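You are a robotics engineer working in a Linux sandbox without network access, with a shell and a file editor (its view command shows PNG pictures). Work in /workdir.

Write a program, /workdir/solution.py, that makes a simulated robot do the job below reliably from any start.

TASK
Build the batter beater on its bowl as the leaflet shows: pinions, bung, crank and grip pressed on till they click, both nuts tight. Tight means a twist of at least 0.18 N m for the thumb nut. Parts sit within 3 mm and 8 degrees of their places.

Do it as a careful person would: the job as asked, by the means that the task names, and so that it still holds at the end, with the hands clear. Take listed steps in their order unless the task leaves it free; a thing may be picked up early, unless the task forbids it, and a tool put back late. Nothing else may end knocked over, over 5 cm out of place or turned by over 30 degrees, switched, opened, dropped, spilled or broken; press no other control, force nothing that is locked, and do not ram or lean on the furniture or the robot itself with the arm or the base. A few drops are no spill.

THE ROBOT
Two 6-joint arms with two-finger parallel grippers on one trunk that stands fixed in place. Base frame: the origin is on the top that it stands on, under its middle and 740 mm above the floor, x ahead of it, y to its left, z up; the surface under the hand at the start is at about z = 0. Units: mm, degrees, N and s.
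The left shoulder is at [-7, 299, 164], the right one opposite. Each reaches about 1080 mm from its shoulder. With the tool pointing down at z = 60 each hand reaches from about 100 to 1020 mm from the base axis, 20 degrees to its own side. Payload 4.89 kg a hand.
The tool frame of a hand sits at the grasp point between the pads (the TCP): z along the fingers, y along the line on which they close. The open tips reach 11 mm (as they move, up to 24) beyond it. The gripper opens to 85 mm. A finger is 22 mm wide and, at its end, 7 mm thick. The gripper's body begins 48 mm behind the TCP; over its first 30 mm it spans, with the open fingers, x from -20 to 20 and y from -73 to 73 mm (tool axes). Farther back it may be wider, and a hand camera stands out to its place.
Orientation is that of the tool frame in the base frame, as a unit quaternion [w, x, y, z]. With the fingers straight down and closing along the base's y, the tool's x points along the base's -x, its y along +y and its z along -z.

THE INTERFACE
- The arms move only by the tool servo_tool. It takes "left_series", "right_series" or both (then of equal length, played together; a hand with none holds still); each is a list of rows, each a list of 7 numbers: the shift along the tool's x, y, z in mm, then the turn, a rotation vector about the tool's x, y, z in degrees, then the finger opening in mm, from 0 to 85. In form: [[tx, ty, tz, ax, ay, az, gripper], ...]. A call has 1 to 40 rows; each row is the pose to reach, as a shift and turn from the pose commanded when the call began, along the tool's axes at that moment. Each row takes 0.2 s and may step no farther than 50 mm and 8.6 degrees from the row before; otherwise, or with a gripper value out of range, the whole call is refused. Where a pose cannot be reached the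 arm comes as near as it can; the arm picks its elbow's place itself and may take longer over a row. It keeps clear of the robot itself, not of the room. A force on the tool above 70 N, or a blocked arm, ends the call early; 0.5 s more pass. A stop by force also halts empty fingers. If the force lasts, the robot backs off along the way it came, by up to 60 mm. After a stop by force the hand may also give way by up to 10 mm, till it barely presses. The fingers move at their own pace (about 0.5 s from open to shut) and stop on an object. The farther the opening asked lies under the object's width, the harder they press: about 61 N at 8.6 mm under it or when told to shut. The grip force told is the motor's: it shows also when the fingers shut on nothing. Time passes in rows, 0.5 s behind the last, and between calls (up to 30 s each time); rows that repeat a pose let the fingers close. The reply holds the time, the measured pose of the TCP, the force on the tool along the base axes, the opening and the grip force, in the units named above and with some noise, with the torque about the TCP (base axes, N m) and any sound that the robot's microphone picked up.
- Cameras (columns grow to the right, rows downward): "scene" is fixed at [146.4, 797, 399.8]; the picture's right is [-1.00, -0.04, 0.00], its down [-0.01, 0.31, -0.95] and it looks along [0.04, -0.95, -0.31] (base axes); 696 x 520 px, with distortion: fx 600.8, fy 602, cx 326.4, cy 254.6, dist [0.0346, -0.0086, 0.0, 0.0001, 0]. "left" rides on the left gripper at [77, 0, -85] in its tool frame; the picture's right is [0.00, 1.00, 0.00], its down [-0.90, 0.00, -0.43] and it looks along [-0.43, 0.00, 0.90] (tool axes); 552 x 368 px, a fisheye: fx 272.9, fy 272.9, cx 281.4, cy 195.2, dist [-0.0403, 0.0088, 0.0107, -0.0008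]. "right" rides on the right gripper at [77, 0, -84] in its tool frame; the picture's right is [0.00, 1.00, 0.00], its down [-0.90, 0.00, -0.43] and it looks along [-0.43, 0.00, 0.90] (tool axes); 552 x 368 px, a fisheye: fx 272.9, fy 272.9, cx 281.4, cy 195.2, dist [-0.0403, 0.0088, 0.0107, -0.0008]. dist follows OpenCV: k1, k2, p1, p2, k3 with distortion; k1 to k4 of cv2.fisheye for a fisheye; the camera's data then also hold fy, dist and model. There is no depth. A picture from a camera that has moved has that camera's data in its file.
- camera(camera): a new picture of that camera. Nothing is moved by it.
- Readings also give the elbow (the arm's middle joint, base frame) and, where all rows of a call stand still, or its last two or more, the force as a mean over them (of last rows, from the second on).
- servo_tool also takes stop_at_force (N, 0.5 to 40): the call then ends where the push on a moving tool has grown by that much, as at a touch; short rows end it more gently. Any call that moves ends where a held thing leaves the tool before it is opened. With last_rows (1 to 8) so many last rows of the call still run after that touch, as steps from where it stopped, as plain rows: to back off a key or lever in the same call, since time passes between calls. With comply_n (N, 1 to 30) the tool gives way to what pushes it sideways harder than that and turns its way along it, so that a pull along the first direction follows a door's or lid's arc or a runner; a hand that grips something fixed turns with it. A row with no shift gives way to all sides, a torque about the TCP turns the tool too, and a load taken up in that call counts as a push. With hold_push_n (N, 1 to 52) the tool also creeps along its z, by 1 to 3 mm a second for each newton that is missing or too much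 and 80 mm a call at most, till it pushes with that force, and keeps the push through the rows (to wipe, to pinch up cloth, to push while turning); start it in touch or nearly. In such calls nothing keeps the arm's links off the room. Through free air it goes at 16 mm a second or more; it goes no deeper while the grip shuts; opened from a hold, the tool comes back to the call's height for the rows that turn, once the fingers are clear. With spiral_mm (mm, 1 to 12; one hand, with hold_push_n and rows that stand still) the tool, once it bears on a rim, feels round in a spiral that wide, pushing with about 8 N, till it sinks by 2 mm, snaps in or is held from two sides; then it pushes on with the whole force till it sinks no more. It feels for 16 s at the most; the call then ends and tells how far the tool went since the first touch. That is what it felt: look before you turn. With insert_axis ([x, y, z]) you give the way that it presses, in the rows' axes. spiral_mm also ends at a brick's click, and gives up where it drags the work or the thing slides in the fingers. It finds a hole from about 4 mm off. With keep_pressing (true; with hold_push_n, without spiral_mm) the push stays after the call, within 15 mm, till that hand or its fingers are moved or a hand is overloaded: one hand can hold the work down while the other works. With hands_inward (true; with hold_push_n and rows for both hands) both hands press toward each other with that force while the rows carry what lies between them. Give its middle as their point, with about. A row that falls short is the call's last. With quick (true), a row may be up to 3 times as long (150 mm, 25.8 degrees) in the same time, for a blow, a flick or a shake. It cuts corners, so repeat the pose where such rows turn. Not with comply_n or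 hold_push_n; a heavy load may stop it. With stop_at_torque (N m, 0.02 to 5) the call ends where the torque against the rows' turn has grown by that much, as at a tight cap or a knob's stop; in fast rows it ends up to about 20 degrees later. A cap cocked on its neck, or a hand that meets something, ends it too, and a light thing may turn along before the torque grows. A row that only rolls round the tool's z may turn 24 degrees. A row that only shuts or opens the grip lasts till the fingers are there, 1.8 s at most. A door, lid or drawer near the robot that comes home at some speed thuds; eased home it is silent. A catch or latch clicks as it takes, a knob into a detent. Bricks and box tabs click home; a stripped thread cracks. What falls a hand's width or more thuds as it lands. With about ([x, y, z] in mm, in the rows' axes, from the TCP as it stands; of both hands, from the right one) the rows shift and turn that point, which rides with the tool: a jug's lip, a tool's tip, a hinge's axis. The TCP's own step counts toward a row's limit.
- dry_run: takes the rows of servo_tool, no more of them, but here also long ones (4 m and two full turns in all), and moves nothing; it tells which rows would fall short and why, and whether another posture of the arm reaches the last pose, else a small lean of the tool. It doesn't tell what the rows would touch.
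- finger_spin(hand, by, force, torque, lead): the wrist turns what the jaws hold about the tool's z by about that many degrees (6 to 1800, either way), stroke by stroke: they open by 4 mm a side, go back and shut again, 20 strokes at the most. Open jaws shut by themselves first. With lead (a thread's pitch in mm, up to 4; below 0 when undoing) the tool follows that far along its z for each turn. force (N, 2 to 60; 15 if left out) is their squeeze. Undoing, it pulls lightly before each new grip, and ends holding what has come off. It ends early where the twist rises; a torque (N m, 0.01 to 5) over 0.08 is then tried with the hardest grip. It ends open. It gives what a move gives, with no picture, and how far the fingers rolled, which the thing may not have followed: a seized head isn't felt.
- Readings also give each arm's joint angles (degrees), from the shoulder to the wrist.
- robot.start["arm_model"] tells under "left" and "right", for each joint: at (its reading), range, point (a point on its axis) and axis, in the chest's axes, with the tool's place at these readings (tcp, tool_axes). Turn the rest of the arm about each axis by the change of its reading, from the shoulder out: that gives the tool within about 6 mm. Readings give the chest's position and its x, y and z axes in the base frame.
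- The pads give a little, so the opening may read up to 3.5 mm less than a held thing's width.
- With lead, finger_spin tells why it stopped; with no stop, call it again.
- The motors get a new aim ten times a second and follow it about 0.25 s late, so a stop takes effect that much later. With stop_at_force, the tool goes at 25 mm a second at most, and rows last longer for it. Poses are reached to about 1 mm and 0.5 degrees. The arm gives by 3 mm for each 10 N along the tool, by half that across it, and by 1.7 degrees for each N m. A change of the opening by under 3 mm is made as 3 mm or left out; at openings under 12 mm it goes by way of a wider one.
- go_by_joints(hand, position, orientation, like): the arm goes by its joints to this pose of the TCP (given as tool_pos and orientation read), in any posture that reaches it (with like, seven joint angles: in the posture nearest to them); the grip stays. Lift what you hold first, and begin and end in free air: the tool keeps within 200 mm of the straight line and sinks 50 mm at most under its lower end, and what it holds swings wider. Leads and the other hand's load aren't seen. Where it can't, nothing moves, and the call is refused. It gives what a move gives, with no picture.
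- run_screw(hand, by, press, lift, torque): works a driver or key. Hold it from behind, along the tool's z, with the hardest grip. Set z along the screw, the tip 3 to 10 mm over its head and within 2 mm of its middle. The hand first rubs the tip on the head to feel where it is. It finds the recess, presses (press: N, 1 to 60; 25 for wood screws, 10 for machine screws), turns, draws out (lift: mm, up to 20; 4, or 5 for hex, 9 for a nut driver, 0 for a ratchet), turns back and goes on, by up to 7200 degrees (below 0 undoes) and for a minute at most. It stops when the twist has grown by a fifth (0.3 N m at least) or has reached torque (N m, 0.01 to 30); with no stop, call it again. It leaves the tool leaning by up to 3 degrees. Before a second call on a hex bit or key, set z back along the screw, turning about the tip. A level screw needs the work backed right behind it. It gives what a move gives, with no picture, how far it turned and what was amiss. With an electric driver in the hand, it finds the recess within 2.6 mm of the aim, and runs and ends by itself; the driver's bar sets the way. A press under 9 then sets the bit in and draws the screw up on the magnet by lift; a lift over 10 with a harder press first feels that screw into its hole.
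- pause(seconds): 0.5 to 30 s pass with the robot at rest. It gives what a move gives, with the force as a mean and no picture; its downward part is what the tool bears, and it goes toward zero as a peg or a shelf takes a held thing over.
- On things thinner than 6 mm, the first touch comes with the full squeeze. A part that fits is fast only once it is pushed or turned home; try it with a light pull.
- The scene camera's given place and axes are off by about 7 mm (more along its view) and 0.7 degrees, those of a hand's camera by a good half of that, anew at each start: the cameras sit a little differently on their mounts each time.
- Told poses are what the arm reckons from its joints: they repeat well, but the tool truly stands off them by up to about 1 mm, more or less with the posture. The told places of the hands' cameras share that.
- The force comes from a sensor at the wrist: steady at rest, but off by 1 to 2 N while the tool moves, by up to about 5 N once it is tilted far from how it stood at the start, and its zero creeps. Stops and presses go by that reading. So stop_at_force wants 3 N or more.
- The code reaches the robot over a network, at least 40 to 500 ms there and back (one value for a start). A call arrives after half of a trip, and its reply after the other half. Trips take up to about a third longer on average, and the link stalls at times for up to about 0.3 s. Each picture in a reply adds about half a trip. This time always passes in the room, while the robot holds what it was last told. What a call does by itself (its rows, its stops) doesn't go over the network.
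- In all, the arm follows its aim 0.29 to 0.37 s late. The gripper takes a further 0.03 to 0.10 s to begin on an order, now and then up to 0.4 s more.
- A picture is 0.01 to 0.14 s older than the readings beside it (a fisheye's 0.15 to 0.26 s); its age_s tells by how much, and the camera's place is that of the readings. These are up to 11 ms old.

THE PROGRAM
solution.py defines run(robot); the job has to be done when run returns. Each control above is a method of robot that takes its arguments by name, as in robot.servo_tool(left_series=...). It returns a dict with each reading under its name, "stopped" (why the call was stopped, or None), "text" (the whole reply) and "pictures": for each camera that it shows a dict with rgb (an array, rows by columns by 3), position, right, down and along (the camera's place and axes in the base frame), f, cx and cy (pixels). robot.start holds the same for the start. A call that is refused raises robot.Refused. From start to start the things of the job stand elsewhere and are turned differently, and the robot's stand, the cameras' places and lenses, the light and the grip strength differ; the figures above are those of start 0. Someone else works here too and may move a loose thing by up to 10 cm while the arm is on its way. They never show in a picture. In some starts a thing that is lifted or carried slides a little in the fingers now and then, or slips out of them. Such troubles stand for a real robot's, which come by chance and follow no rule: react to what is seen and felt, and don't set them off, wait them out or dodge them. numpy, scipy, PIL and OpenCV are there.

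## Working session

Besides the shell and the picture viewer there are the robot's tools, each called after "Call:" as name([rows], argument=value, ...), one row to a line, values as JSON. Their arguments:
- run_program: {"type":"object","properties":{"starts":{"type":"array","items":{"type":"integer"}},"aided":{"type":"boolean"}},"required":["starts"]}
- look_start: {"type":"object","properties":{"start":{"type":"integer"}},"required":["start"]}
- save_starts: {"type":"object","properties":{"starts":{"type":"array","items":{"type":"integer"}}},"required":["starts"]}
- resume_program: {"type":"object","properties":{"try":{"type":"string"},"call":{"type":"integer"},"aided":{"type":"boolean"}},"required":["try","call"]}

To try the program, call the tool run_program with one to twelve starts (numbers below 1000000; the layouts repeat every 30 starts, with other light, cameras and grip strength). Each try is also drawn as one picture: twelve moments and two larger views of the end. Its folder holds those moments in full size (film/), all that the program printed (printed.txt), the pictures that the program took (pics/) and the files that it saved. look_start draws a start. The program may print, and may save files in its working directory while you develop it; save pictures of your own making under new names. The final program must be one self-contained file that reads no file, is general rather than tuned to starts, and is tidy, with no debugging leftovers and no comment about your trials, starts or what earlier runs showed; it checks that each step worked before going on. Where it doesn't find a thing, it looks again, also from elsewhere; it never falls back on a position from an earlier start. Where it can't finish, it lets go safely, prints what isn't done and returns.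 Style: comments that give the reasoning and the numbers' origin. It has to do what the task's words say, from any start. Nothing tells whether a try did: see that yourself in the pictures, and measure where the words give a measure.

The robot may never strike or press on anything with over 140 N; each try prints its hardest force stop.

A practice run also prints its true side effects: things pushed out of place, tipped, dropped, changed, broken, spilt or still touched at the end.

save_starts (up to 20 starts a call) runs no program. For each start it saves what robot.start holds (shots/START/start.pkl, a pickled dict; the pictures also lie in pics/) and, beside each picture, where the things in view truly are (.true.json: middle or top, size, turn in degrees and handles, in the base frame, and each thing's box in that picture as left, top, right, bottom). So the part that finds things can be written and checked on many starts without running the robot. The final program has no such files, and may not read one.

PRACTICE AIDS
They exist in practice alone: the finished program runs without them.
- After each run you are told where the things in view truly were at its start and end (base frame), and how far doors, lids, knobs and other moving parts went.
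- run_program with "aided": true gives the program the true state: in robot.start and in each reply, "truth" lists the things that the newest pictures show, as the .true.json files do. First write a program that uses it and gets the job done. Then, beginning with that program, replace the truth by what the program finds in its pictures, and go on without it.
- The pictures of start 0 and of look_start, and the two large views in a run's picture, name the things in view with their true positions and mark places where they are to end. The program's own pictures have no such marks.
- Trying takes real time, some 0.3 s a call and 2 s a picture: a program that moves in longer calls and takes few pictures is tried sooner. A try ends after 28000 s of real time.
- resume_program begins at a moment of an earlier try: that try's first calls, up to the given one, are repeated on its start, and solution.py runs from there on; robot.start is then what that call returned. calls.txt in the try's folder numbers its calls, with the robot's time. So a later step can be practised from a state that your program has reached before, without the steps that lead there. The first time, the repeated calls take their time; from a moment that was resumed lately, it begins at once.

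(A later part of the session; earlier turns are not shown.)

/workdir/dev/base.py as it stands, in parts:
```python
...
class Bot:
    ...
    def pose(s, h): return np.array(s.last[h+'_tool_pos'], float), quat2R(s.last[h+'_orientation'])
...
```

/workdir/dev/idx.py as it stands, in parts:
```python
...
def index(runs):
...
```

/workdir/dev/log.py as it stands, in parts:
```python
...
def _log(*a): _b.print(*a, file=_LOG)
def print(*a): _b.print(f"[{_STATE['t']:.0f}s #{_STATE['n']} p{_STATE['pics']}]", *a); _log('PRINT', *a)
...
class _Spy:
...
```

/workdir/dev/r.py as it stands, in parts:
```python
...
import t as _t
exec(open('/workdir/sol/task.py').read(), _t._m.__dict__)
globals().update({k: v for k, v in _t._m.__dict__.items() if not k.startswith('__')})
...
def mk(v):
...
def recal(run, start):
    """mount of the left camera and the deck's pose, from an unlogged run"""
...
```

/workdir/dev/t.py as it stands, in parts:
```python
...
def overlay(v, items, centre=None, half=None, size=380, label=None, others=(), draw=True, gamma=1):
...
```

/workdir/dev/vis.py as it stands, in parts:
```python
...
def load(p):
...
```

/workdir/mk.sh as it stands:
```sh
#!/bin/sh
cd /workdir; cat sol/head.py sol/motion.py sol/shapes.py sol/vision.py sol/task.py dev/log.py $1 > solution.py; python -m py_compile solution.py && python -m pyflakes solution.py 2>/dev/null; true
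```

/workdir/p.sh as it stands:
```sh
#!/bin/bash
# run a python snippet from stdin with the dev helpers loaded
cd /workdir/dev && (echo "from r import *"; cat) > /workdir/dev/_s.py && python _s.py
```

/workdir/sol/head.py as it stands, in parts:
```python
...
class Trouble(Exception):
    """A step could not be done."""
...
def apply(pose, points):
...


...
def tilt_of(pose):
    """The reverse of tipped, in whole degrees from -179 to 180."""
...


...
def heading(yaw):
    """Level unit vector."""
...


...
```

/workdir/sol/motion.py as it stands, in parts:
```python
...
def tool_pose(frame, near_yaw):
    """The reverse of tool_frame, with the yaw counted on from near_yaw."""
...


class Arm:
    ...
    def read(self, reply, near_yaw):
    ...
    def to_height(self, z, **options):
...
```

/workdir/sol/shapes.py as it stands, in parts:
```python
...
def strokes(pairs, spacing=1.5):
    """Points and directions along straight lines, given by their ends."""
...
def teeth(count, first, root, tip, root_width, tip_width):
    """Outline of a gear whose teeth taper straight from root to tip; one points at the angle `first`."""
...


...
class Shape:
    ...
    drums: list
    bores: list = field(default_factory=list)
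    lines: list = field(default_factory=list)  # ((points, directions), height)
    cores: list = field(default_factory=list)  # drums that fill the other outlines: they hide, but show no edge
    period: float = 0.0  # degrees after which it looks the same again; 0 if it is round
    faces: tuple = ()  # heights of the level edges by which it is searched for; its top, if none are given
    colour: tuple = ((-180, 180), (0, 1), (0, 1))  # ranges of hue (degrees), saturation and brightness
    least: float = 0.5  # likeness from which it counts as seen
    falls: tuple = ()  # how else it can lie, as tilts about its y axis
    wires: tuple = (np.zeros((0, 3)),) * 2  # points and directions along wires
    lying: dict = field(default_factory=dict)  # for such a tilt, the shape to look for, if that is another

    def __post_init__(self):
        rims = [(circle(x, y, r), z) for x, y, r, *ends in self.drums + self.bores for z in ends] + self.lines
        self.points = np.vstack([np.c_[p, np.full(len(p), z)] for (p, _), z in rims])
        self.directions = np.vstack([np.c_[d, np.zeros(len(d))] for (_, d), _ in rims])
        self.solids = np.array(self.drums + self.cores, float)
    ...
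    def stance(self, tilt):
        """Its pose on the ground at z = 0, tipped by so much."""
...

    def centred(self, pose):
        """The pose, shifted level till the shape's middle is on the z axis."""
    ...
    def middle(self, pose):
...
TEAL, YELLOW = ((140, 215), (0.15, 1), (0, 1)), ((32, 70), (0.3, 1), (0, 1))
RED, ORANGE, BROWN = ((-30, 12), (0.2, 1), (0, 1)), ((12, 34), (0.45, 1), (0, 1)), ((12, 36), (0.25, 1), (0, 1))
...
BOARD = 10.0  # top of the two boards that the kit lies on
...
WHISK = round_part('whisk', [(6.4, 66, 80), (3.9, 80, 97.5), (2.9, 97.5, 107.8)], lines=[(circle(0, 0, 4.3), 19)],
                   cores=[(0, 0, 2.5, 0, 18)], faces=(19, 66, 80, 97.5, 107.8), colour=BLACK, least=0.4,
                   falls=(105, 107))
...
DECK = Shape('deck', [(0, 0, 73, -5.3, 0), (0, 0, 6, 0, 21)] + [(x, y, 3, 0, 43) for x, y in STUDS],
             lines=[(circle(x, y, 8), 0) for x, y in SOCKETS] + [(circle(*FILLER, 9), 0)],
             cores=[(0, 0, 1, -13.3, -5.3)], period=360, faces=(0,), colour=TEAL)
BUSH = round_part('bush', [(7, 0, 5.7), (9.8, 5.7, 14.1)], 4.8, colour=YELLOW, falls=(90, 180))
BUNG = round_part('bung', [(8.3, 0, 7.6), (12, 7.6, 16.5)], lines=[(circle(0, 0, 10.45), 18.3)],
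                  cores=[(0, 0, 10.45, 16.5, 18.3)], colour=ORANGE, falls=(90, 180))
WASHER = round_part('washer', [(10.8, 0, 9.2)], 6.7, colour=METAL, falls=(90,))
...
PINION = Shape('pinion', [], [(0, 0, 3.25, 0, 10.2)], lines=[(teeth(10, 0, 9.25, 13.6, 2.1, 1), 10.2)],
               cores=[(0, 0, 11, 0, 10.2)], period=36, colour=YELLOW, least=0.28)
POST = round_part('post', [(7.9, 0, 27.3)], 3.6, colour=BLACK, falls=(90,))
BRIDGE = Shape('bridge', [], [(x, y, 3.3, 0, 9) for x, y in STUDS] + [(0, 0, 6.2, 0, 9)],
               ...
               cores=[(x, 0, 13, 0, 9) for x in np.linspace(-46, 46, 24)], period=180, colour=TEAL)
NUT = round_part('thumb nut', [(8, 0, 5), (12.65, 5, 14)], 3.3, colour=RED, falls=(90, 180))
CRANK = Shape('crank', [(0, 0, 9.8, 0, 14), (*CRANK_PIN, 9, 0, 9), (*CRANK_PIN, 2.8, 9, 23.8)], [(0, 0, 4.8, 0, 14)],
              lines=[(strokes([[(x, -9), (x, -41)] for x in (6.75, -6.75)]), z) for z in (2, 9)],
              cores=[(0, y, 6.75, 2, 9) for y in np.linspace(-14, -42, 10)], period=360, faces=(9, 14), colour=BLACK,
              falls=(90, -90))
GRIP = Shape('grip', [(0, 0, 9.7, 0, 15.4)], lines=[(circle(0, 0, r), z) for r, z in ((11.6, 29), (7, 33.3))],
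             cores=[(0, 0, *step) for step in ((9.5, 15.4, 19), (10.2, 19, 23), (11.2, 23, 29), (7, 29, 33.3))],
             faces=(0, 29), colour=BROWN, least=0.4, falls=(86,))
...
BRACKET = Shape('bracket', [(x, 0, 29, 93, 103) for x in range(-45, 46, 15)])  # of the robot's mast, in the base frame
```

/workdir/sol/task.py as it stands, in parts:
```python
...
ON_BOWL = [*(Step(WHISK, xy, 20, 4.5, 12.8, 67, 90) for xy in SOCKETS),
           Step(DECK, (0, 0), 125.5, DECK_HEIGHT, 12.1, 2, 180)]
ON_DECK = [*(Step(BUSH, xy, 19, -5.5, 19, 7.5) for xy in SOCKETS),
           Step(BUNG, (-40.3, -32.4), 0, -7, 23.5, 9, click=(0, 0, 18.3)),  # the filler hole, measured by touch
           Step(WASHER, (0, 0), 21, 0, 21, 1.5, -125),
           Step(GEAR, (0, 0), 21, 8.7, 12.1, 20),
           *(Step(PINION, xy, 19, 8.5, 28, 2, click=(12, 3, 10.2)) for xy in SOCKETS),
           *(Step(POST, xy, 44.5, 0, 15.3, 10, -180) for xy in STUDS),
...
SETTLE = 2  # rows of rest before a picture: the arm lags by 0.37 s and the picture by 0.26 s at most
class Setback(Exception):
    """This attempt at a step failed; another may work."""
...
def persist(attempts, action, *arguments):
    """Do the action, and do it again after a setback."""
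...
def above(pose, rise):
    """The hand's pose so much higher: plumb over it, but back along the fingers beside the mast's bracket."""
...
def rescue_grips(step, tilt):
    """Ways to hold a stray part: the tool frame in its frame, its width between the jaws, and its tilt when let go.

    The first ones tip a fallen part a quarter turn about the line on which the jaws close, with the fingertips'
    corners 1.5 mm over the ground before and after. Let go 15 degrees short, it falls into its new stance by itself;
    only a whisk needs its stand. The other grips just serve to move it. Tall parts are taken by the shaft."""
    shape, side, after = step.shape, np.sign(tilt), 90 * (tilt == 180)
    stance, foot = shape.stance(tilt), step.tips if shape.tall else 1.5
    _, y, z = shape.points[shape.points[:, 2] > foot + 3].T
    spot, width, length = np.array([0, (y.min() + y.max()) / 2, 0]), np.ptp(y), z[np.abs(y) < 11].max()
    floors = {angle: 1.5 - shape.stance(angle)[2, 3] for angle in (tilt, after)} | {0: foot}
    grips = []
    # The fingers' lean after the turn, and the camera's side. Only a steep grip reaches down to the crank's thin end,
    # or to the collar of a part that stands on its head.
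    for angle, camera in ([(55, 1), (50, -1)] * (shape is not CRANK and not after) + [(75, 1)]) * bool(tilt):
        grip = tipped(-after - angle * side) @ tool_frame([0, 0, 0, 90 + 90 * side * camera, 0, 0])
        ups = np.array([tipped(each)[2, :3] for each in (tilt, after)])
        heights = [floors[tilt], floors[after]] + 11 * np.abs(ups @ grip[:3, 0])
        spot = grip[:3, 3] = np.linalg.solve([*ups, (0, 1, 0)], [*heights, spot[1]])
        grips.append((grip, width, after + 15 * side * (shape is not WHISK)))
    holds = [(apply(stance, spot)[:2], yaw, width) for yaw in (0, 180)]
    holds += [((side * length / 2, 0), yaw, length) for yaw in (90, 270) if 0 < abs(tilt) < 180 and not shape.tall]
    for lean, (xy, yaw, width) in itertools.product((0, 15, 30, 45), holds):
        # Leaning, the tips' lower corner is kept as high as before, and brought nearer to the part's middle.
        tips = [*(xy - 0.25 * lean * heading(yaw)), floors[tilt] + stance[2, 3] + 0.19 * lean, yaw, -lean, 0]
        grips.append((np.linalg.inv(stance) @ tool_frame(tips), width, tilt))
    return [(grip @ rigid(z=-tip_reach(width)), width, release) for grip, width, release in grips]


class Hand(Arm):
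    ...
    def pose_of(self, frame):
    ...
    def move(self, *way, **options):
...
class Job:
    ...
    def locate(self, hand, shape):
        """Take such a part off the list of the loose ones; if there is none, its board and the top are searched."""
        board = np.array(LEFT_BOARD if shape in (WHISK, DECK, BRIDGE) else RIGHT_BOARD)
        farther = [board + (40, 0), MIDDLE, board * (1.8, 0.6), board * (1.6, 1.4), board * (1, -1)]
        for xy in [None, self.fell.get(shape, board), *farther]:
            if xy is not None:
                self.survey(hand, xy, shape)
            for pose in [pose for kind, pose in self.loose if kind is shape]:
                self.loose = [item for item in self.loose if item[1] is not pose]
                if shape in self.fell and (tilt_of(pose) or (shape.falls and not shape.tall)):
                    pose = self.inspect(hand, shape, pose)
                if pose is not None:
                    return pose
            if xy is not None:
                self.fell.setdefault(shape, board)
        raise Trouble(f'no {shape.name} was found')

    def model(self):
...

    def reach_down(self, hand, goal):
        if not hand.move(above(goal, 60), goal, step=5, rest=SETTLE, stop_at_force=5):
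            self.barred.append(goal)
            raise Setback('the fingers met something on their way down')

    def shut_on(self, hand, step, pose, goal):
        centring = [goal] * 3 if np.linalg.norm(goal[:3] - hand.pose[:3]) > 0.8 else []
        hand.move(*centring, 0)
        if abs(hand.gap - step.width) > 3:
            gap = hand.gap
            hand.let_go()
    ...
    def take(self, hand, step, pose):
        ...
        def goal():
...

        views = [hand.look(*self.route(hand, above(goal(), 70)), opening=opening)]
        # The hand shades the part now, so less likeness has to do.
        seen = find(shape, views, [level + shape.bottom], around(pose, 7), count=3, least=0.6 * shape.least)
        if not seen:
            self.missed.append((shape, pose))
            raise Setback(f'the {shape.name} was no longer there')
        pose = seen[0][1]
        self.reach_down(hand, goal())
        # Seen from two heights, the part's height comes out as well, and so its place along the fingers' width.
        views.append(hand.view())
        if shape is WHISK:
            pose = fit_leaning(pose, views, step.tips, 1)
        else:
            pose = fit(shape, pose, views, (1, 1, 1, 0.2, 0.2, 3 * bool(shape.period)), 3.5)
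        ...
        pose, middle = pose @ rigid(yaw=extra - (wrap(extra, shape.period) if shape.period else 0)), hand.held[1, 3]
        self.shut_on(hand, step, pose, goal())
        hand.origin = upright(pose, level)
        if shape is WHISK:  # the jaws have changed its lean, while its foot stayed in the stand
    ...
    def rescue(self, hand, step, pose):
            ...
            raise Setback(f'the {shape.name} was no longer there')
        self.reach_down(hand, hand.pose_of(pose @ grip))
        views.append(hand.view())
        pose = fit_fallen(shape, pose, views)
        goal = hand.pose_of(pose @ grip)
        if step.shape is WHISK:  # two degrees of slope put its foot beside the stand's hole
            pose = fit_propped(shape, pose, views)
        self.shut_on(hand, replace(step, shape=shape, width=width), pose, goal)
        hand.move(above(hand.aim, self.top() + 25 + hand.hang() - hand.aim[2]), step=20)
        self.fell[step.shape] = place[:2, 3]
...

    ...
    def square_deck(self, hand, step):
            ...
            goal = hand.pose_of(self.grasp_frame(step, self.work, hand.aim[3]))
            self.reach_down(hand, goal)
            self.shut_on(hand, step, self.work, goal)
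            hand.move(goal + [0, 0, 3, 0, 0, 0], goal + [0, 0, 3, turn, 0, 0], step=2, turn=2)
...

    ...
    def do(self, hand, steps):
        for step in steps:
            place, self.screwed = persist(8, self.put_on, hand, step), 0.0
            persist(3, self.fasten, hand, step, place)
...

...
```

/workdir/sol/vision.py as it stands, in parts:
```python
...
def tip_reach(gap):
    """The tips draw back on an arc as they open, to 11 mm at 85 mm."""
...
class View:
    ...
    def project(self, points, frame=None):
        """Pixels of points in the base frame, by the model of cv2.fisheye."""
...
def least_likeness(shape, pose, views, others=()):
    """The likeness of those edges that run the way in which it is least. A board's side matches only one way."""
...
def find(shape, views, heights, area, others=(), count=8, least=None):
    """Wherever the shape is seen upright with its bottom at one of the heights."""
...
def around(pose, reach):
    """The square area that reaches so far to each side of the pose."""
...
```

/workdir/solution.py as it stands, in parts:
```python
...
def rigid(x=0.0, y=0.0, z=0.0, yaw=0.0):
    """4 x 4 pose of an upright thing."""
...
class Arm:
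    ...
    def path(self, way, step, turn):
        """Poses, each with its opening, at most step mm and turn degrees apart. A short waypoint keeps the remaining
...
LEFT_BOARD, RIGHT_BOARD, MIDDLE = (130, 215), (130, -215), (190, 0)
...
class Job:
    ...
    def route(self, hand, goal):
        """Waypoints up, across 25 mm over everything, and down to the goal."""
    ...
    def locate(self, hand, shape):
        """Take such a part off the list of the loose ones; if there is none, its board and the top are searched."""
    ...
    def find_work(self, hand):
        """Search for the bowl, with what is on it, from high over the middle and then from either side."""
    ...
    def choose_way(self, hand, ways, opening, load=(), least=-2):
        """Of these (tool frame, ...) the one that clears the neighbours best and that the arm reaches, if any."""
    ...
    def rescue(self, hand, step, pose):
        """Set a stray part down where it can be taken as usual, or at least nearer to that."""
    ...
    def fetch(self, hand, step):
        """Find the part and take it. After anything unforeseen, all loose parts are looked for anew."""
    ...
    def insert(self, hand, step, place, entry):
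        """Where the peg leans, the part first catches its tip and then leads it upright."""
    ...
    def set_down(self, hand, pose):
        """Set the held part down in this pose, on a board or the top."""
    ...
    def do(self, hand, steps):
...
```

```bash
cd /workdir && python - <<'E'
def sub(p, pairs):
    s=open(p).read()
    for old,new in pairs:
        assert s.count(old)==1,(s.count(old),old)
        s=s.replace(old,new)
    open(p,'w').write(s)
sub('sol/shapes.py',[
("4.8, colour=YELLOW, falls=(90, 180))","4.8, colour=YELLOW, falls=(64, 90, 180))"),
("colour=ORANGE, falls=(90, 180))","colour=ORANGE, falls=(64, 90, 180))"),
("colour=RED, falls=(90, 180))","colour=RED, falls=(47, 90, 180))"),
("    falls: tuple = ()  # how else it can lie, as tilts about its y axis","    falls: tuple = ()  # how else it can lie: the tilts about its y axis at which its centre of mass rests low"),
])
sub('sol/task.py',[
('''    The first ones tip a fallen part a quarter turn about the line on which the jaws close, with the fingertips'
    corners 1.5 mm over the ground before and after. Let go 15 degrees short, it falls into its new stance by itself;
    only a whisk needs its stand. The other grips just serve to move it. Tall parts are taken by the shaft."""''',
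'''    The first ones tip a fallen part by up to a quarter turn about the line on which the jaws close, with the
    fingertips' corners 1.5 mm over the ground before and after. Let go 15 degrees short, it falls into its new stance
    by itself; only a whisk needs its stand. The other grips just serve to move it. Tall parts are taken by the shaft.
    """'''),
('''    _, y, z = shape.points[shape.points[:, 2] > foot + 3].T
    spot, width, length = np.array([0, (y.min() + y.max()) / 2, 0]), np.ptp(y), z[np.abs(y) < 11].max()
''','''    y = shape.points[shape.points[:, 2] > foot + 3, 1]
    spot, width = np.array([0, (y.min() + y.max()) / 2, 0]), np.ptp(y)
'''),
('''    holds += [((side * length / 2, 0), yaw, length) for yaw in (90, 270) if 0 < abs(tilt) < 180 and not shape.tall]
''','''    if tilt % 180 and not shape.tall:  # end to end; a small part even askew, since it turns between the jaws
        outline = apply(stance, shape.points[np.abs(shape.points[:, 1]) < 13])[:, :2]
        for yaw in (90, 270, *(yaw for yaw in range(0, 360, 30) if yaw % 90 and shape is not CRANK)):
            holds.append(((outline.min(0) + outline.max(0)) / 2, yaw, np.ptp(outline @ heading(yaw + 90))))
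'''),
('''        raise Trouble(f'no {shape.name} was found')
''','''        # With nothing else to go by, the finds that came to nothing are worth another try.
        failure, self.missed = Setback if self.missed else Trouble, []
        raise failure(f'no {shape.name} was found')
'''),
('''    def reach_down(self, hand, goal):
        if not hand.move(above(goal, 60), goal, step=5, rest=SETTLE, stop_at_force=5):
            self.barred.append(goal)
            raise Setback('the fingers met something on their way down')

    def shut_on(self, hand, step, pose, goal):
        centring = [goal] * 3 if np.linalg.norm(goal[:3] - hand.pose[:3]) > 0.8 else []
        hand.move(*centring, 0)
        if abs(hand.gap - step.width) > 3:
''','''    def reach_down(self, hand, goal, shape, pose):
        """Bring the fingers round the part. Gives how far they stay over their goal: where one lands on a board's
        edge, a part that stands out 3.5 mm over the board can still be taken."""
        if hand.move(above(goal, 60), goal, step=5, rest=SETTLE, stop_at_force=5):
            return 0
        tips = apply(hand.frame, [(x, 0, tip_reach(hand.gap)) for x in (11, -11)])[:, 2].min()
        if abs(tips - BOARD) > 2 or apply(pose, shape.points)[:, 2].max() < BOARD + 3.5:
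            self.barred.append(goal)
            raise Setback('the fingers met something on their way down')
        hand.to_height(hand.pose[2] + 1, rest=SETTLE)
        return hand.aim[2] - goal[2]

    def shut_on(self, hand, step, pose, goal, play=3):
        """Shut the jaws; they have to stop at the part's width, or by no more than play under it."""
        centring = [goal] * 3 if np.linalg.norm(goal[:3] - hand.pose[:3]) > 0.8 else []
        hand.move(*centring, 0)
        if not -play < hand.gap - step.width < 3:
'''),
('''        self.reach_down(hand, goal())
''','''        short = self.reach_down(hand, goal(), shape, pose)
'''),
('''        self.shut_on(hand, step, pose, goal())
''','''        self.shut_on(hand, step, pose, above(goal(), short))
'''),
('''        self.reach_down(hand, hand.pose_of(pose @ grip))
''','''        short = self.reach_down(hand, hand.pose_of(pose @ grip), shape, pose)
'''),
('''        goal = hand.pose_of(pose @ grip)
        if step.shape is WHISK:''','''        goal = above(hand.pose_of(pose @ grip), short)
        if step.shape is WHISK:'''),
('''        self.shut_on(hand, replace(step, shape=shape, width=width), pose, goal)
''','''        play = 3 if tilt_of(place) != tilt_of(pose) or shape.tall else width - 6  # if only moved, it may turn any way
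        self.shut_on(hand, replace(step, shape=shape, width=width), pose, goal, play)
'''),
('''            self.reach_down(hand, goal)
            self.shut_on(hand, step, self.work, goal)''','''            self.reach_down(hand, goal, DECK, self.work)
            self.shut_on(hand, step, self.work, goal)'''),
("persist(8, self.put_on","persist(10, self.put_on"),
])
E
awk 'length>120' sol/*.py; ./p.sh <<'E'
steps={s.shape:s for s in ON_BOWL+ON_DECK}
for sh in (BUSH,BUNG,NUT,WASHER,POST,GRIP,CRANK):
    for t in sh.falls:
        G=rescue_grips(steps[sh],t)
        print(sh.name,t,len(G))
        for g,w,r in G[:8]:
            T=sh.stance(t)@g
            print('    ',np.round(apply(T,[0,0,tip_reach(w)]),1),np.round(tool_pose(T,90)[3:5]),round(w,1),r)
E
```

```text
bush 64 51
     [13.2  0.   3.2] [180.   9.] 19.6 15
     [12.1  0.   4.2] [  0. -14.] 19.6 15
     [14.8  0.   3.6] [180. -11.] 19.6 15
     [14.8  0.   1.5] [ 0. -0.] 19.6 64
     [14.8  0.   1.5] [180.  -0.] 19.6 64
     [7.  0.  1.5] [90. -0.] 20.0 64
     [7.  0.  1.5] [-90.  -0.] 20.0 64
     [7.  0.  1.5] [30. -0.] 21.3 64
bush 90 51
     [10.5  0.   7.8] [180.  35.] 19.6 15
     [9.9 0.  8.6] [  0. -40.] 19.6 15
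     [12.1  0.   4.3] [180.  15.] 19.6 15
     [12.1  0.   1.5] [ 0. -0.] 19.6 90
     [12.1  0.   1.5] [180.  -0.] 19.6 90
     [7.  0.  1.5] [90. -0.] 14.1 90
     [7.  0.  1.5] [-90.  -0.] 14.1 90
     [7.  0.  1.5] [30. -0.] 21.6 90
bush 180 9
     [2.3 0.  4.3] [180.  15.] 19.6 105
     [2.3 0.  1.5] [ 0. -0.] 19.6 180
     [2.3 0.  1.5] [180.  -0.] 19.6 180
     [-1.4  0.   4.3] [  0. -15.] 19.6 180
     [6.1 0.  4.3] [180. -15.] 19.6 180
     [-5.2  0.   7.2] [  0. -30.] 19.6 180
     [ 9.8 -0.   7.2] [180. -30.] 19.6 180
     [-8.9  0.  10. ] [  0. -45.] 19.6 180
bung 64 51
     [13.8  0.   3.2] [180.   9.] 24.0 15
     [12.7  0.   4.2] [  0. -14.] 24.0 15
     [15.4  0.   3.6] [180. -11.] 24.0 15
     [15.4  0.   1.5] [ 0. -0.] 24.0 64
     [15.4  0.   1.5] [180.  -0.] 24.0 64
     [8.7 0.  1.5] [90. -0.] 24.7 64
     [8.7 0.  1.5] [-90.  -0.] 24.7 64
     [8.7 0.  1.5] [30. -0.] 25.5 64
bung 90 51
     [10.5  0.   7.8] [180.  35.] 24.0 15
     [9.9 0.  8.6] [  0. -40.] 24.0 15
     [12.1  0.   4.3] [180.  15.] 24.0 15
     [12.1  0.   1.5] [ 0. -0.] 24.0 90
     [12.1  0.   1.5] [180.  -0.] 24.0 90
     [9.2 0.  1.5] [90. -0.] 18.3 90
     [9.2 0.  1.5] [-90.  -0.] 18.3 90
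     [9.2 0.  1.5] [30. -0.] 25.8 90
bung 180 9
     [0.1 0.  4.3] [180.  15.] 24.0 105
     [0.1 0.  1.5] [ 0. -0.] 24.0 180
     [0.1 0.  1.5] [180.  -0.] 24.0 180
     [-3.6  0.   4.3] [  0. -15.] 24.0 180
     [ 3.9 -0.   4.3] [180. -15.] 24.0 180
     [-7.4  0.   7.2] [  0. -30.] 24.0 180
     [ 7.6 -0.   7.2] [180. -30.] 24.0 180
     [-11.1   0.   10. ] [  0. -45.] 24.0 180
thumb nut 47 51
     [17.  0.  3.] [180.  -8.] 25.3 15
     [17.1  0.   2.1] [0. 3.] 25.3 15
     [15.8  0.   6.7] [180. -28.] 25.3 15
     [15.8  0.   1.5] [ 0. -0.] 25.3 47
     [15.8  0.   1.5] [180.  -0.] 25.3 47
     [6.7 0.  1.5] [90. -0.] 24.3 47
     [6.7 0.  1.5] [-90.  -0.] 24.3 47
     [6.7 0.  1.5] [30. -0.] 26.8 47
thumb nut 90 51
     [10.5  0.   7.8] [180.  35.] 25.3 15
     [9.9 0.  8.6] [  0. -40.] 25.3 15
     [12.1  0.   4.3] [180.  15.] 25.3 15
     [12.1  0.   1.5] [ 0. -0.] 25.3 90
     [12.1  0.   1.5] [180.  -0.] 25.3 90
     [7.  0.  1.5] [90. -0.] 14.0 90
     [7.  0.  1.5] [-90.  -0.] 14.0 90
     [7.  0.  1.5] [30. -0.] 26.4 90
thumb nut 180 9
     [-0.5  0.   4.3] [180.  15.] 25.3 105
     [-0.5  0.   1.5] [ 0. -0.] 25.3 180
     [-0.5  0.   1.5] [180.  -0.] 25.3 180
     [-4.3  0.   4.4] [  0. -15.] 25.3 180
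     [ 3.2 -0.   4.4] [180. -15.] 25.3 180
     [-8.   0.   7.2] [  0. -30.] 25.3 180
     [ 7.  -0.   7.2] [180. -30.] 25.3 180
     [-11.8   0.   10.1] [  0. -45.] 25.3 180
washer 90 51
     [10.5  0.   7.8] [180.  35.] 21.6 15
     [9.9 0.  8.6] [  0. -40.] 21.6 15
     [12.1  0.   4.3] [180.  15.] 21.6 15
     [12.1  0.   1.5] [ 0. -0.] 21.6 90
     [12.1  0.   1.5] [180.  -0.] 21.6 90
     [4.6 0.  1.5] [90. -0.] 9.2 90
     [4.6 0.  1.5] [-90.  -0.] 9.2 90
     [4.6 0.  1.5] [30. -0.] 23.3 90
post 90 51
     [10.5  0.   7.8] [180.  35.] 15.8 15
     [9.9 0.  8.6] [  0. -40.] 15.8 15
     [12.1  0.   4.3] [180.  15.] 15.8 15
     [12.1  0.   1.5] [ 0. -0.] 15.8 90
     [12.1  0.   1.5] [180.  -0.] 15.8 90
     [13.6  0.   1.5] [90. -0.] 27.3 90
     [13.6  0.   1.5] [-90.  -0.] 27.3 90
     [13.6  0.   1.5] [30. -0.] 27.3 90
grip 86 51
     [10.7  0.   7.2] [180.  31.] 23.1 15
     [10.1  0.   8. ] [  0. -36.] 23.1 15
     [12.6  0.   3.6] [180.  11.] 23.1 15
     [12.6  0.   1.5] [ 0. -0.] 23.1 86
     [12.6  0.   1.5] [180.  -0.] 23.1 86
     [16.5  0.   1.5] [90. -0.] 34.4 86
     [16.5  0.   1.5] [-90.  -0.] 34.4 86
     [16.5  0.   1.5] [30. -0.] 32.9 86
crank 90 17
     [ 12.1 -23.8   4.3] [180.  15.] 67.1 15
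     [ 12.1 -23.8   1.5] [ 0. -0.] 67.1 90
     [ 12.1 -23.8   1.5] [180.  -0.] 67.1 90
     [ 7.  -1.5  1.5] [90. -0.] 14.0 90
     [ 7.  -1.5  1.5] [-90.  -0.] 14.0 90
     [  8.4 -23.8   4.3] [  0. -15.] 67.1 90
     [ 15.9 -23.8   4.3] [180. -15.] 67.1 90
     [ 7.  -5.3  4.4] [ 90. -15.] 14.0 90
crank -90 17
     [-12.1 -23.8   4.3] [ 0. 15.] 67.1 -15
     [-12.1 -23.8   1.5] [ 0. -0.] 67.1 -90
     [-12.1 -23.8   1.5] [180.  -0.] 67.1 -90
     [-7.  -1.5  1.5] [90. -0.] 14.0 -90
     [-7.  -1.5  1.5] [-90.  -0.] 14.0 -90
     [-15.9 -23.8   4.3] [  0. -15.] 67.1 -90
     [ -8.4 -23.8   4.3] [180. -15.] 67.1 -90
     [-7.  -5.3  4.4] [ 90. -15.] 14.0 -90
```

```bash
cd /workdir && cat > dev/resume2.py <<'E'
"""python dev/resume2.py RUN START NDONE < body : like resume.py, for an unlogged run, NDONE parts on the deck"""
import sys, subprocess, textwrap, os
os.chdir('/workdir/dev'); sys.path.insert(0, '.')
run_, start, n = map(int, sys.argv[1:4])
body = sys.stdin.read()
from r import *
m, deck = recal(run_, start)
L = lambda a: f'np.array({a.tolist()})'
src = f'''

def _resumed(robot):
    job = Job(robot)
    job.left.mount[:] = {L(m)}
    job.work, job.base = {L(deck)}, DECK
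    job.built = [(s.shape, rigid(*s.place, s.seat)) for s in ON_DECK[:{n}]]
    job.to_do = ON_DECK[{n}:]
    left, right = job.left, job.right
    for h in (left, right):
        h.read(robot.start, h.yaw); h.aim = h.pose.copy(); h.opening = min(h.gap, 85)
    def show(tag, *names):
        t = robot.camera(camera='scene')['truth']; t = t['things'] if isinstance(t, dict) else t
        _log('SHOW', tag, [(x['name'], x['centre'], x['yaw'], x['tilt']) for x in t if any(n in x['name'] for n in names)])
    job.find_work(left)
{textwrap.indent(body, '    ')}

def run(robot):
    try: _resumed(_Spy(robot))
    except Exception: _log(_tb.format_exc()); _b.print(_tb.format_exc()[-600:])
'''
open('/workdir/dev/x.py', 'w').write(src)
subprocess.run(['/workdir/mk.sh', 'dev/x.py'], cwd='/workdir')
E
python dev/resume2.py 66 103 1 <<'E'
job.fell[BUSH] = np.array(MIDDLE)
job.do(left, ON_DECK[1:2])
E
python -m py_compile solution.py; tail -12 solution.py
```

```text
        h.read(robot.start, h.yaw); h.aim = h.pose.copy(); h.opening = min(h.gap, 85)
    def show(tag, *names):
        t = robot.camera(camera='scene')['truth']; t = t['things'] if isinstance(t, dict) else t
        _log('SHOW', tag, [(x['name'], x['centre'], x['yaw'], x['tilt']) for x in t if any(n in x['name'] for n in names)])
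    job.find_work(left)
    job.fell[BUSH] = np.array(MIDDLE)
    job.do(left, ON_DECK[1:2])


def run(robot):
    try: _resumed(_Spy(robot))
    except Exception: _log(_tb.format_exc()); _b.print(_tb.format_exc()[-600:])
```

Call:
resume_program(try="066_start103", call=245, aided=true)

```text
start 103: the program ran to its end; ended at 604 s after 88 calls; force stops 0; side effects: none; picture: runs/067_start103/film.png
truly, at the start (base frame, mm): whisking bowl middle [146.0, -6.0, 44.0], turned -94.0 degrees; wire whisk head middle [192.0, 245.0, 64.0], turned -90.0 degrees; wire whisk head middle [192.0, 155.0, 64.0], turned -90.0 degrees; gear deck middle [52.0, 200.0, 39.0], turned -90.0 degrees; beater bush middle [5.0, -164.0, 17.0], turned -90.0 degrees; bridge post middle [121.0, -164.0, 24.0], turned -90.0 degrees; beater bush middle [5.0, -230.0, 17.0], turned -90.0 degrees; gear washer middle [121.0, -296.0, 15.0], turned -90.0 degrees; drive gear middle [188.0, -168.0, 38.0], turned -90.0 degrees; gear bridge middle [262.0, 200.0, 15.0], turned 0.0 degrees; small pinion middle [63.0, -164.0, 15.0], turned -90.0 degrees; thumb nut middle [5.0, -296.0, 17.0], turned -90.0 degrees; small pinion middle [63.0, -230.0, 15.0], turned -90.0 degrees; thumb nut middle [63.0, -296.0, 17.0], turned -90.0 degrees; beater crank middle [258.0, -204.0, 22.0], turned -90.0 degrees; crank grip middle [185.0, -238.0, 27.0], turned -90.0 degrees
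truly, at the end (base frame, mm): whisking bowl middle [167.0, -6.0, 44.0], turned -95.0 degrees; wire whisk head middle [170.0, 28.0, 59.0], turned -95.0 degrees; wire whisk head middle [165.0, -40.0, 59.0], turned -94.0 degrees; gear deck middle [168.0, -7.0, 109.0], turned -95.0 degrees; beater bush middle [164.0, -40.0, 95.0], turned 38.0 degrees; bridge post middle [121.0, -164.0, 24.0], turned -90.0 degrees; beater bush middle [171.0, 27.0, 95.0], turned -37.0 degrees; bridge post middle [121.0, -230.0, 24.0], turned -90.0 degrees; gear washer middle [121.0, -296.0, 15.0], turned -90.0 degrees; drive gear middle [188.0, -168.0, 38.0], turned -90.0 degrees; gear bridge middle [262.0, 200.0, 15.0], turned 0.0 degrees; small pinion middle [63.0, -164.0, 15.0], turned -90.0 degrees; thumb nut middle [5.0, -296.0, 17.0], turned -90.0 degrees; small pinion middle [63.0, -230.0, 15.0], turned -90.0 degrees; thumb nut middle [63.0, -296.0, 17.0], turned -90.0 degrees; beater crank middle [258.0, -204.0, 22.0], turned -90.0 degrees
```

```bash
cd /workdir && grep -v "no way\|pic p\|  dry" runs/067_start103/log.txt | cut -c1-200 | sed -n 1,75p
```

```text
-- find_work
  l 451s #1 [191.5, -50.6, 232.2, -89.6, 0.3, -0.2] err [1.5, -0.6, 1.7, 0.4, 0.3, -0.2] F [0.5, 0.1, -0.6] Mz 0.0 gap 60.4 0.0   
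-- search_work
* work True [166.63, -4.88, 93.02, 0.06, -0.03, -5.3] like 0.77 [([167.0, -5.0, 109.0], -95.0, 0)]
==== bush (0, -34) t=451 #2
  l 455s #3 [245.5, -35.6, 215.5, -89.6, -0.1, -0.4] err [0.5, -0.6, 0.5, 0.4, -0.1, -0.4] F [0.0, -0.1, -0.5] Mz 0.02 gap 60.4 0.1 {'opening': 60}  
  l 456s #5 [145.0, -35.2, 215.9, -90.2, -0.1, -0.2] err [0.0, -0.2, 0.9, -0.2, -0.1, -0.2] F [0.7, 0.1, -0.1] Mz 0.0 gap 60.4 0.0 {'opening': 60}  
  l 458s #7 [190.3, -90.5, 214.3, -90.2, -0.2, -0.2] err [0.3, -0.5, -0.7, -0.2, -0.2, -0.2] F [0.1, -0.1, 0.2] Mz 0.0 gap 60.4 0.0 {'opening': 60}  
* survey post [120.7, -164.2, 10.0] 0 t0 | crank [257.8, -179.8, 10.0] -0 t0 | drive gear [187.6, -167.7, 10.0] 0 t0 | pinion [63.0, -163.7, 10.0] -1 t0 | bush [118.9, 68.7, 24.1] -180 t180
-- inspect bush p4 [119.0, 69.0, 17.0] t180
* grasp [-58.5  -0. ] at [119.  69. 102.]
  l 491s #10 [118.4, 68.2, 102.0, -58.5, -0.0, -0.2] err [-0.5, -0.5, -0.0, -0.0, -0.0, -0.2] F [0.2, 0.2, -0.1] Mz 0.02 gap 85.2 0.0 {'opening': 85}  
* grasp [-135.   -0.] at [119.  69. 147.]
  l 495s #13 [119.2, 68.6, 147.4, -134.7, 0.2, -0.2] err [0.3, -0.1, 0.3, 0.3, 0.2, -0.2] F [0.4, -0.2, 0.3] Mz 0.02 gap 85.2 0.1 {'opening': 85}  
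* grasp [-211.5   -0. ] at [119.  69. 147.]
  l 499s #16 [119.0, 68.8, 147.2, -211.5, -0.1, -0.1] err [0.1, 0.1, 0.1, 0.0, -0.1, -0.1] F [0.5, -0.6, 0.4] Mz 0.0 gap 85.2 0.0 {'opening': 85}  
* inspected p7 [117.0, 70.0, 9.0] t64 [([117.0, 70.0, 9.0], 163.0, 65), ([170.0, 29.0, 95.0], -38.0, 0)]
-- rescue
* grasp [-64.7  -0. ] at [117.  71.  25.]
* grasp [-120.   -0.] at [401. 160.  25.]
* grasp [-180.    9.] at [411. 160.  27.]
* grasp [-120.  -40.] at [397. 155.  28.]
  l 509s #22 [117.4, 70.7, 95.5, -64.6, 0.1, 0.2] err [0.1, -0.2, 0.0, 0.1, 0.1, 0.2] F [-0.1, -0.3, 0.1] Mz 0.02 gap 31.6 0.0 {'opening': np.float64(31.51)}  
  l 513s #24 [117.6, 70.4, 33.4, -62.9, 0.1, 0.3] err [0.1, -0.4, 7.9, 0.3, 0.1, 0.3] F [0.1, 0.1, 0.3] Mz 0.02 gap 31.6 0.5 {'stop_at_force': 5} {'stopped in row 1': 'force'} STOP
  l 514s #25 [117.5, 70.2, 34.5, -62.9, 0.0, 0.2] err [-0.0, -0.5, 0.1] F [0.3, -0.1, -0.4] Mz 0.01 gap 31.6 0.0   
  l 515s #27 [117.8, 69.4, 39.0, -62.9, 0.1, 0.2] err [] F [-0.7, -0.3, 12.7] Mz 0.01 gap 9.5 54.1   
  l 518s #28 [117.1, 70.9, 201.0, -62.9, -0.0, 0.3] err [-0.4, 0.2, 0.5, 0.2, -0.0, 0.2] F [0.3, -0.5, -1.1] Mz -0.01 gap 9.5 53.5   
-- set_down
  l 521s #29 [400.1, 158.9, 64.7, -119.3, 0.2, 0.6] err [0.4, -0.2, 0.7, -0.0, 0.1, 0.3] F [0.2, -0.3, 0.4] Mz 0.01 gap 9.5 53.6   
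  l 522s #30 [400.0, 159.0, 61.3, -119.3, 0.2, 0.6] err [0.3, -0.1, 0.3, -0.0, 0.1, 0.3] F [0.0, -0.4, 0.0] Mz 0.02 gap 9.5 53.8 {'stop_at_force': 5}  
  l 522s #31 [400.1, 158.9, 61.2, -119.3, 0.4, -0.2] err [0.4, -0.2, 0.2, -0.0, 0.2, 0.2] F [0.2, -0.1, 0.1] Mz 0.01 gap 9.5 53.7   
  lined [210.79 185.05] miss [ 0.08 -0.16] z -65.0
  l 526s #32 [399.1, 159.3, 39.5, -119.3, 0.4, -0.2] err [-0.6, 0.2, 3.8] F [0.8, -0.3, 0.5] Mz 0.0 gap 9.5 53.7 {'stop_at_force': 4} {'stopped in row 1': 'force'} STOP
  l 527s #33 [399.4, 159.2, 54.6, -119.3, 0.4, -0.2] err [-0.3, 0.1, 0.1] F [0.2, -0.3, -1.0] Mz 0.0 gap 17.7 0.0   
  l 529s #34 [399.3, 159.2, 99.1, -119.3, 0.4, -0.2] err [-0.4, 0.1, -0.4] F [0.2, -0.4, -0.7] Mz 0.0 gap 17.7 0.1   
-- inspect bush p9 [400.0, 160.0, 9.0] t64
* grasp [-58.5  -0. ] at [400. 160.  94.]
  l 532s #36 [399.6, 159.8, 94.4, -58.5, 0.1, -0.1] err [-0.4, -0.2, 0.0, -0.0, 0.1, -0.1] F [0.4, -0.3, -0.1] Mz 0.01 gap 84.8 0.1 {'opening': 85}  
* grasp [-135.   -0.] at [400. 160.  94.]
  l 537s #39 [399.7, 160.2, 94.7, -135.0, -0.2, 0.2] err [-0.3, 0.2, 0.3, 0.0, -0.2, 0.2] F [0.3, 0.0, 0.0] Mz 0.01 gap 84.8 0.1 {'opening': 85}  
* inspected p11 [397.0, 160.0, 9.0] t64 [([397.0, 159.0, 9.0], 112.0, 65), ([171.0, 27.0, 95.0], -37.0, 0)]
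-- rescue
* grasp [-30.9 -14. ] at [407. 154.  27.]
* grasp [-120.   35.] at [403. 165.  29.]
  l 543s #47 [407.4, 153.3, 97.3, -31.0, -13.9, -0.2] err [0.1, -0.3, -0.1, -0.1, 0.1, -0.2] F [0.0, -1.6, 0.1] Mz -0.04 gap 29.9 0.1 {'opening': np.float64(29.58)}  
  l 548s #49 [407.8, 153.2, 27.7, -30.1, -13.9, -0.1] err [0.1, -0.2, 0.3, -0.1, 0.1, -0.1] F [-0.1, -2.0, 0.4] Mz -0.04 gap 29.9 0.0 {'stop_at_force': 5}  
  l 549s #51 [407.8, 153.2, 27.8, -30.1, -13.9, -0.1] err [] F [0.2, -2.0, 0.6] Mz -0.04 gap 20.1 53.6   
  l 552s #52 [407.1, 153.2, 189.3, -30.1, -14.0, -0.1] err [-0.6, -0.1, 0.0, -0.1, -0.0, -0.1] F [0.0, -1.7, -1.1] Mz -0.05 gap 20.1 53.4   
-- set_down
  l 556s #53 [402.7, 165.6, 54.1, -120.1, 35.3, 0.2] err [-0.2, 0.2, -0.5, 0.0, 0.2, 0.2] F [-1.6, -0.9, 1.2] Mz 0.09 gap 20.1 53.1   
  l 556s #54 [402.9, 165.7, 51.8, -120.1, 35.3, 0.1] err [-0.0, 0.3, 0.2, 0.0, 0.2, 0.1] F [-1.1, -1.0, 1.2] Mz 0.04 gap 20.1 53.7 {'stop_at_force': 5}  
  lined [217.87 187.3 ] miss [-0.05  0.21] z -69.5
  l 560s #55 [403.7, 165.7, 29.7, -120.1, 35.1, 0.1] err [0.8, 0.3, 3.3] F [-1.1, -1.3, 1.7] Mz 0.05 gap 20.1 53.6 {'stop_at_force': 4} {'stopped in row 1': 'force'} STOP
  l 561s #56 [403.3, 165.7, 44.6, -120.1, 35.1, 0.1] err [0.4, 0.3, -0.1] F [-1.2, -0.8, 0.8] Mz 0.05 gap 28.7 0.1   
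  l 562s #57 [403.0, 165.7, 89.9, -120.1, 35.1, 0.1] err [0.1, 0.3, 0.2] F [-1.3, -0.6, 0.7] Mz 0.06 gap 28.7 0.0   
-- inspect bush p13 [400.0, 160.0, 9.0] t15
* grasp [-58.5  -0. ] at [400. 160.  94.]
  l 567s #59 [400.0, 160.0, 93.5, -58.6, 0.0, 0.2] err [0.0, 0.0, -0.1, -0.1, 0.0, 0.2] F [0.7, -0.3, 0.2] Mz 0.02 gap 85.2 0.0 {'opening': 85}  
* grasp [-135.   -0.] at [400. 160.  94.]
  l 571s #62 [399.9, 159.9, 93.5, -134.7, -0.2, -0.2] err [-0.1, -0.1, -0.1, 0.3, -0.2, -0.2] F [0.4, 0.1, 0.0] Mz 0.01 gap 85.2 0.1 {'opening': 85}  
* inspected p15 [402.0, 164.0, 7.0] t0 [([402.0, 164.0, 7.0], 42.0, 0), ([171.0, 27.0, 95.0], -37.0, 0)]
-- take
* grasp [-90.  -0.] at [402. 164.  32.]
  l 576s #68 [402.4, 163.4, 101.4, -89.8, -0.0, -0.2] err [0.3, -0.6, -0.1, 0.2, -0.0, -0.2] F [0.1, -0.4, 0.3] Mz 0.02 gap 35.2 0.1 {'opening': 35}  
  l 580s #70 [402.7, 164.1, 31.7, -89.8, -0.0, -0.2] err [0.2, 0.2, 0.2, 0.2, -0.0, -0.2] F [0.2, -0.2, 0.2] Mz 0.02 gap 35.2 0.0 {'stop_at_force': 5}  
  l 581s #72 [402.7, 164.1, 31.8, -89.8, -0.0, -0.2] err [] F [0.1, -0.1, 0.4] Mz 0.02 gap 20.1 53.5   
  l 583s #73 [402.6, 163.8, 56.2, -89.8, -0.0, -0.2] err [0.1, -0.2, -0.4, 0.1, -0.0, -0.1] F [0.5, -0.2, -1.0] Mz 0.0 gap 20.1 54.0   
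-- approach
  l 586s #74 [162.8, -39.0, 191.1, -95.2, -0.1, 0.2] err [-0.5, -0.1, -1.6, -0.1, 0.0, 0.2] F [0.3, 0.5, 0.1] Mz 0.0 gap 20.1 53.8   
* held [0.06, -0.13, -30.63, -0.06, -0.0, -90.16] like 0.69
* work True [167.75, -6.71, 93.43, -0.02, 0.04, -4.78] like 0.74 [([168.0, -7.0, 109.0], -95.0, 0)]
* peg [-0.15  0.77]
  l 590s #76 [164.8, -40.0, 148.3, -94.8, -0.1, 0.2] err [0.1, -0.1, 0.2, -0.2, -0.0, 0.3] F [0.5, -0.2, 0.5] Mz 0.02 gap 20.1 53.4 {'stop_at_force': 5}  
* held [0.06, 0.03, -30.77, -0.06, -0.0, -90.16] like 0.66
* work True [167.63, -6.73, 93.79, -0.11, 0.08, -4.83] like 0.75 [([168.0, -7.0, 109.0], -95.0, 0)]
```

```bash
cd /workdir && cat > dev/sub.py <<'E'
def sub(p, pairs):
    p='/workdir/'+p
    s=open(p).read()
    for old,new in pairs:
        assert s.count(old)==1,(s.count(old),old)
        s=s.replace(old,new)
    open(p,'w').write(s)
E
cp -r sol bak/sol_067; cd dev && python - <<'E'
from sub import sub
sub('sol/shapes.py',[
('''               cores=[(0, 0, 11, 0, 10.2)], period=36, colour=YELLOW, least=0.28)
''','''               cores=[(0, 0, 11, 0, 10.2)], period=36, colour=YELLOW, least=0.28, falls=(90,))
# On its side it rests on two teeth, and the ridges of the others show like wires.
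PINION.lying = {90: replace(PINION, lines=[(teeth(10, 18, 9.25, 13.6, 2.1, 1), z) for z in (0, 10.2)],
                            wires=strokes([[(*(13 * heading(a)), z) for z in (0, 10.2)] for a in range(18, 360, 36)]))}
'''),
])
E
cd ..; awk 'length>120' sol/*.py; python dev/resume2.py 66 103 1 <<'E'
step = next(s for s in ON_DECK if s.shape is PINION)
job.to_do = ON_DECK[ON_DECK.index(step):] + ON_DECK[1:ON_DECK.index(step)]
pose = job.locate(left, PINION)
job.rescue(left, step, pose)
pose = job.locate(left, PINION)
grip, width, _ = rescue_grips(step, 90)[0]
way = job.choose_way(left, [(pose @ rigid(yaw=y) @ grip, pose @ rigid(yaw=y)) for y in range(18, 360, 36)], width + 10)
goal = left.pose_of(way[0])
left.move(*job.route(left, above(goal, 70)), opening=width + 12)
job.reach_down(left, goal, PINION, pose)
job.shut_on(left, step, way[1], goal)
left.move(above(left.aim, 160))
sites = [rigid(*xyz, y) @ PINION.centred(PINION.stance(90)) for xyz in ((150, -130, 10), (300, -60, 0), (340, 60, 0)) for y in range(10, 360, 30)]
way = job.choose_way(left, [(s @ grip, s) for s in sites], width + 8, least=2)
job.set_down(left, way[1])
job.fell[PINION], job.loose = way[1][:2, 3] + (20, -30), []
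job.fetch(left, step)
_log('FETCHED', left.load and left.load.shape.name, left.gap)
E
python -m py_compile solution.py
```

```text
(no output)
```

Call:
resume_program(try="066_start103", call=245, aided=true)

```text
start 103: the program ran to its end; ended at 566 s after 64 calls; force stops 0; side effects: none; picture: runs/068_start103/film.png
truly, at the start (base frame, mm): whisking bowl middle [146.0, -6.0, 44.0], turned -94.0 degrees; wire whisk head middle [192.0, 245.0, 64.0], turned -90.0 degrees; wire whisk head middle [192.0, 155.0, 64.0], turned -90.0 degrees; gear deck middle [52.0, 200.0, 39.0], turned -90.0 degrees; beater bush middle [5.0, -164.0, 17.0], turned -90.0 degrees; bridge post middle [121.0, -164.0, 24.0], turned -90.0 degrees; beater bush middle [5.0, -230.0, 17.0], turned -90.0 degrees; gear washer middle [121.0, -296.0, 15.0], turned -90.0 degrees; drive gear middle [188.0, -168.0, 38.0], turned -90.0 degrees; gear bridge middle [262.0, 200.0, 15.0], turned 0.0 degrees; small pinion middle [63.0, -164.0, 15.0], turned -90.0 degrees; thumb nut middle [5.0, -296.0, 17.0], turned -90.0 degrees; small pinion middle [63.0, -230.0, 15.0], turned -90.0 degrees; thumb nut middle [63.0, -296.0, 17.0], turned -90.0 degrees; beater crank middle [258.0, -204.0, 22.0], turned -90.0 degrees; crank grip middle [185.0, -238.0, 27.0], turned -90.0 degrees
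truly, at the end (base frame, mm): 
Traceback (most recent call last):
  File "solution.py", line 1747, in run
    try: _resumed(_Spy(robot))
         ~~~~~~~~^^^^^^^^^^^^^
  File "solution.py", line 1742, in _resumed
    job.fetch(left, step)
    ~~~~~~~~~^^^^^^^^^^^^
  File "solution.py", line 1302, in fetch
    self.rescue(hand, step, stray)
    ~~~~~~~~~~~^^^^^^^^^^^^^^^^^^^
  File "solution.py", line 1679, in g
    r = f(self, *a, **k)
  File "solution.py", line 1281, in rescue
    raise Setback(f'the {shape.name} was no longer there')
<run_path>.Setback: the pinion was no longer there
```

```bash
cd /workdir && grep -v "no way\|pic p\|  dry\|^  l \|lined" runs/068_start103/log.txt | cut -c1-260 | sed -n 1,75p
```

```text
-- find_work
-- search_work
* work True [166.46, -4.69, 93.07, -0.01, -0.02, -5.18] like 0.77 [([167.0, -5.0, 109.0], -95.0, 0)]
* survey thumb nut [4.4, -296.2, 10.0] 0 t0 | thumb nut [62.5, -296.1, 10.0] 0 t0 | post [120.6, -229.9, 10.0] 0 t0 | post [120.5, -163.7, 10.0] 0 t0 | washer [120.6, -295.9, 10.0] 0 t0 | crank [258.0, -179.4, 10.0] -1 t0 | bung [184.7, -297.6, 10.0] 0 t0 | pi
-- rescue
* grasp [ 0.8 -0. ] at [  62. -164.   35.]
* grasp [-120.   -0.] at [400. 160.  25.]
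-- set_down
-- inspect pinion p6 [400.0, 160.0, 5.0] t0
* grasp [-58.5  -0. ] at [400. 160.  90.]
* grasp [-135.   -0.] at [400. 160.  90.]
* inspected p8 [399.0, 159.0, 5.0] t0 [([399.0, 160.0, 5.0], 148.0, 0), ([63.0, -230.0, 15.0], -90.0, 0)]
* grasp [  4.4 -55. ] at [412. 161.  24.]
* grasp [40. 35.] at [ 135. -142.   37.]
-- set_down
* survey post [120.6, -230.0, 10.0] 0 t0 | thumb nut [62.5, -296.1, 10.0] 0 t0 | thumb nut [4.4, -296.2, 10.0] 0 t0 | post [120.4, -163.8, 10.0] 0 t0 | bung [184.9, -297.5, 10.0] 0 t0 | washer [120.5, -295.9, 10.0] 0 t0 | crank [257.8, -179.5, 10.0] -1 t0 | pi
-- inspect pinion p11 [203.0, -81.0, 5.0] t0
* grasp [-58.5  -0. ] at [203. -81.  90.]
* grasp [-135.   -0.] at [203. -81. 135.]
* grasp [-211.5   -0. ] at [203. -81. 135.]
* inspected p14 [204.0, -82.0, 5.0] t0 []
-- take
-- rescue
* grasp [-70.8 -15. ] at [205. -84.  27.]
* grasp [-120.  -15.] at [399. 158.  27.]
Traceback (most recent call last):
  File "solution.py", line 1747, in run
    try: _resumed(_Spy(robot))
         ~~~~~~~~^^^^^^^^^^^^^
  File "solution.py", line 1742, in _resumed
    job.fetch(left, step)
    ~~~~~~~~~^^^^^^^^^^^^
  File "solution.py", line 1302, in fetch
    self.rescue(hand, step, stray)
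    ~~~~~~~~~~~^^^^^^^^^^^^^^^^^^^
  File "solution.py", line 1679, in g
    r = f(self, *a, **k)
  File "solution.py", line 1281, in rescue
    raise Setback(f'the {shape.name} was no longer there')
<run_path>.Setback: the pinion was no longer there
```

```bash
cd /workdir && grep "survey" runs/068_start103/log.txt | tr '|' '\n' | grep pinion; ./p.sh <<'E'
vs=[rv(68,103,n) for n in (8,9,10)]
T=[(t['centre'],t['yaw'],t['tilt']) for v in vs for t in v.d['truth'] if 'pinion' in t['name']]; print(T)
work=[(vs[0].model,vs[0].work),(BRACKET,rigid())]
for f in (find,find_fallen):
    r=f(PINION,vs,(BOARD,0),around(rigid(170,-160),150),work)
    print(f.__name__,[(round(float(s),2),round(float(least_likeness(PINION,p,vs,work)),2),PINION.middle(p).round(1).tolist(),tilt_of(p)) for s,p in r])
ws=[rv(68,103,n) for n in (11,12,13)]
r=find(PINION,ws,(BOARD,0),around(rigid(203,-81),30),work); print([(s,least_likeness(PINION,p,ws,work)) for s,p in r]); p=r[0][1]
ims=[overlay(v,[],centre=v.project(np.array([170,-110,9.])),half=80,size=480) for v in vs]
im2=[overlay(v,[(PINION,p)],centre=v.project(p[:3,3]),half=60,size=480) for v in ws]
cv2.imwrite('/tmp/a.png',np.vstack([np.hstack(ims),np.hstack(im2)]))
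E
```

```text
 pinion [62.4, -163.8, 10.0] 1 t0 
 pinion [62.5, -229.9, 10.0] -1 t0 
 pinion [203.2, -81.2, 0.0] 0 t0 
 pinion [62.5, -229.7, 10.0] 1 t0 
[]
find [(0.59, 0.51, [203.2, -81.2, 5.1], 0), (0.47, 0.4, [62.5, -229.7, 15.1], 0)]
find_fallen []
[(np.float32(0.69888866), np.float64(0.6220966153131385))]
```

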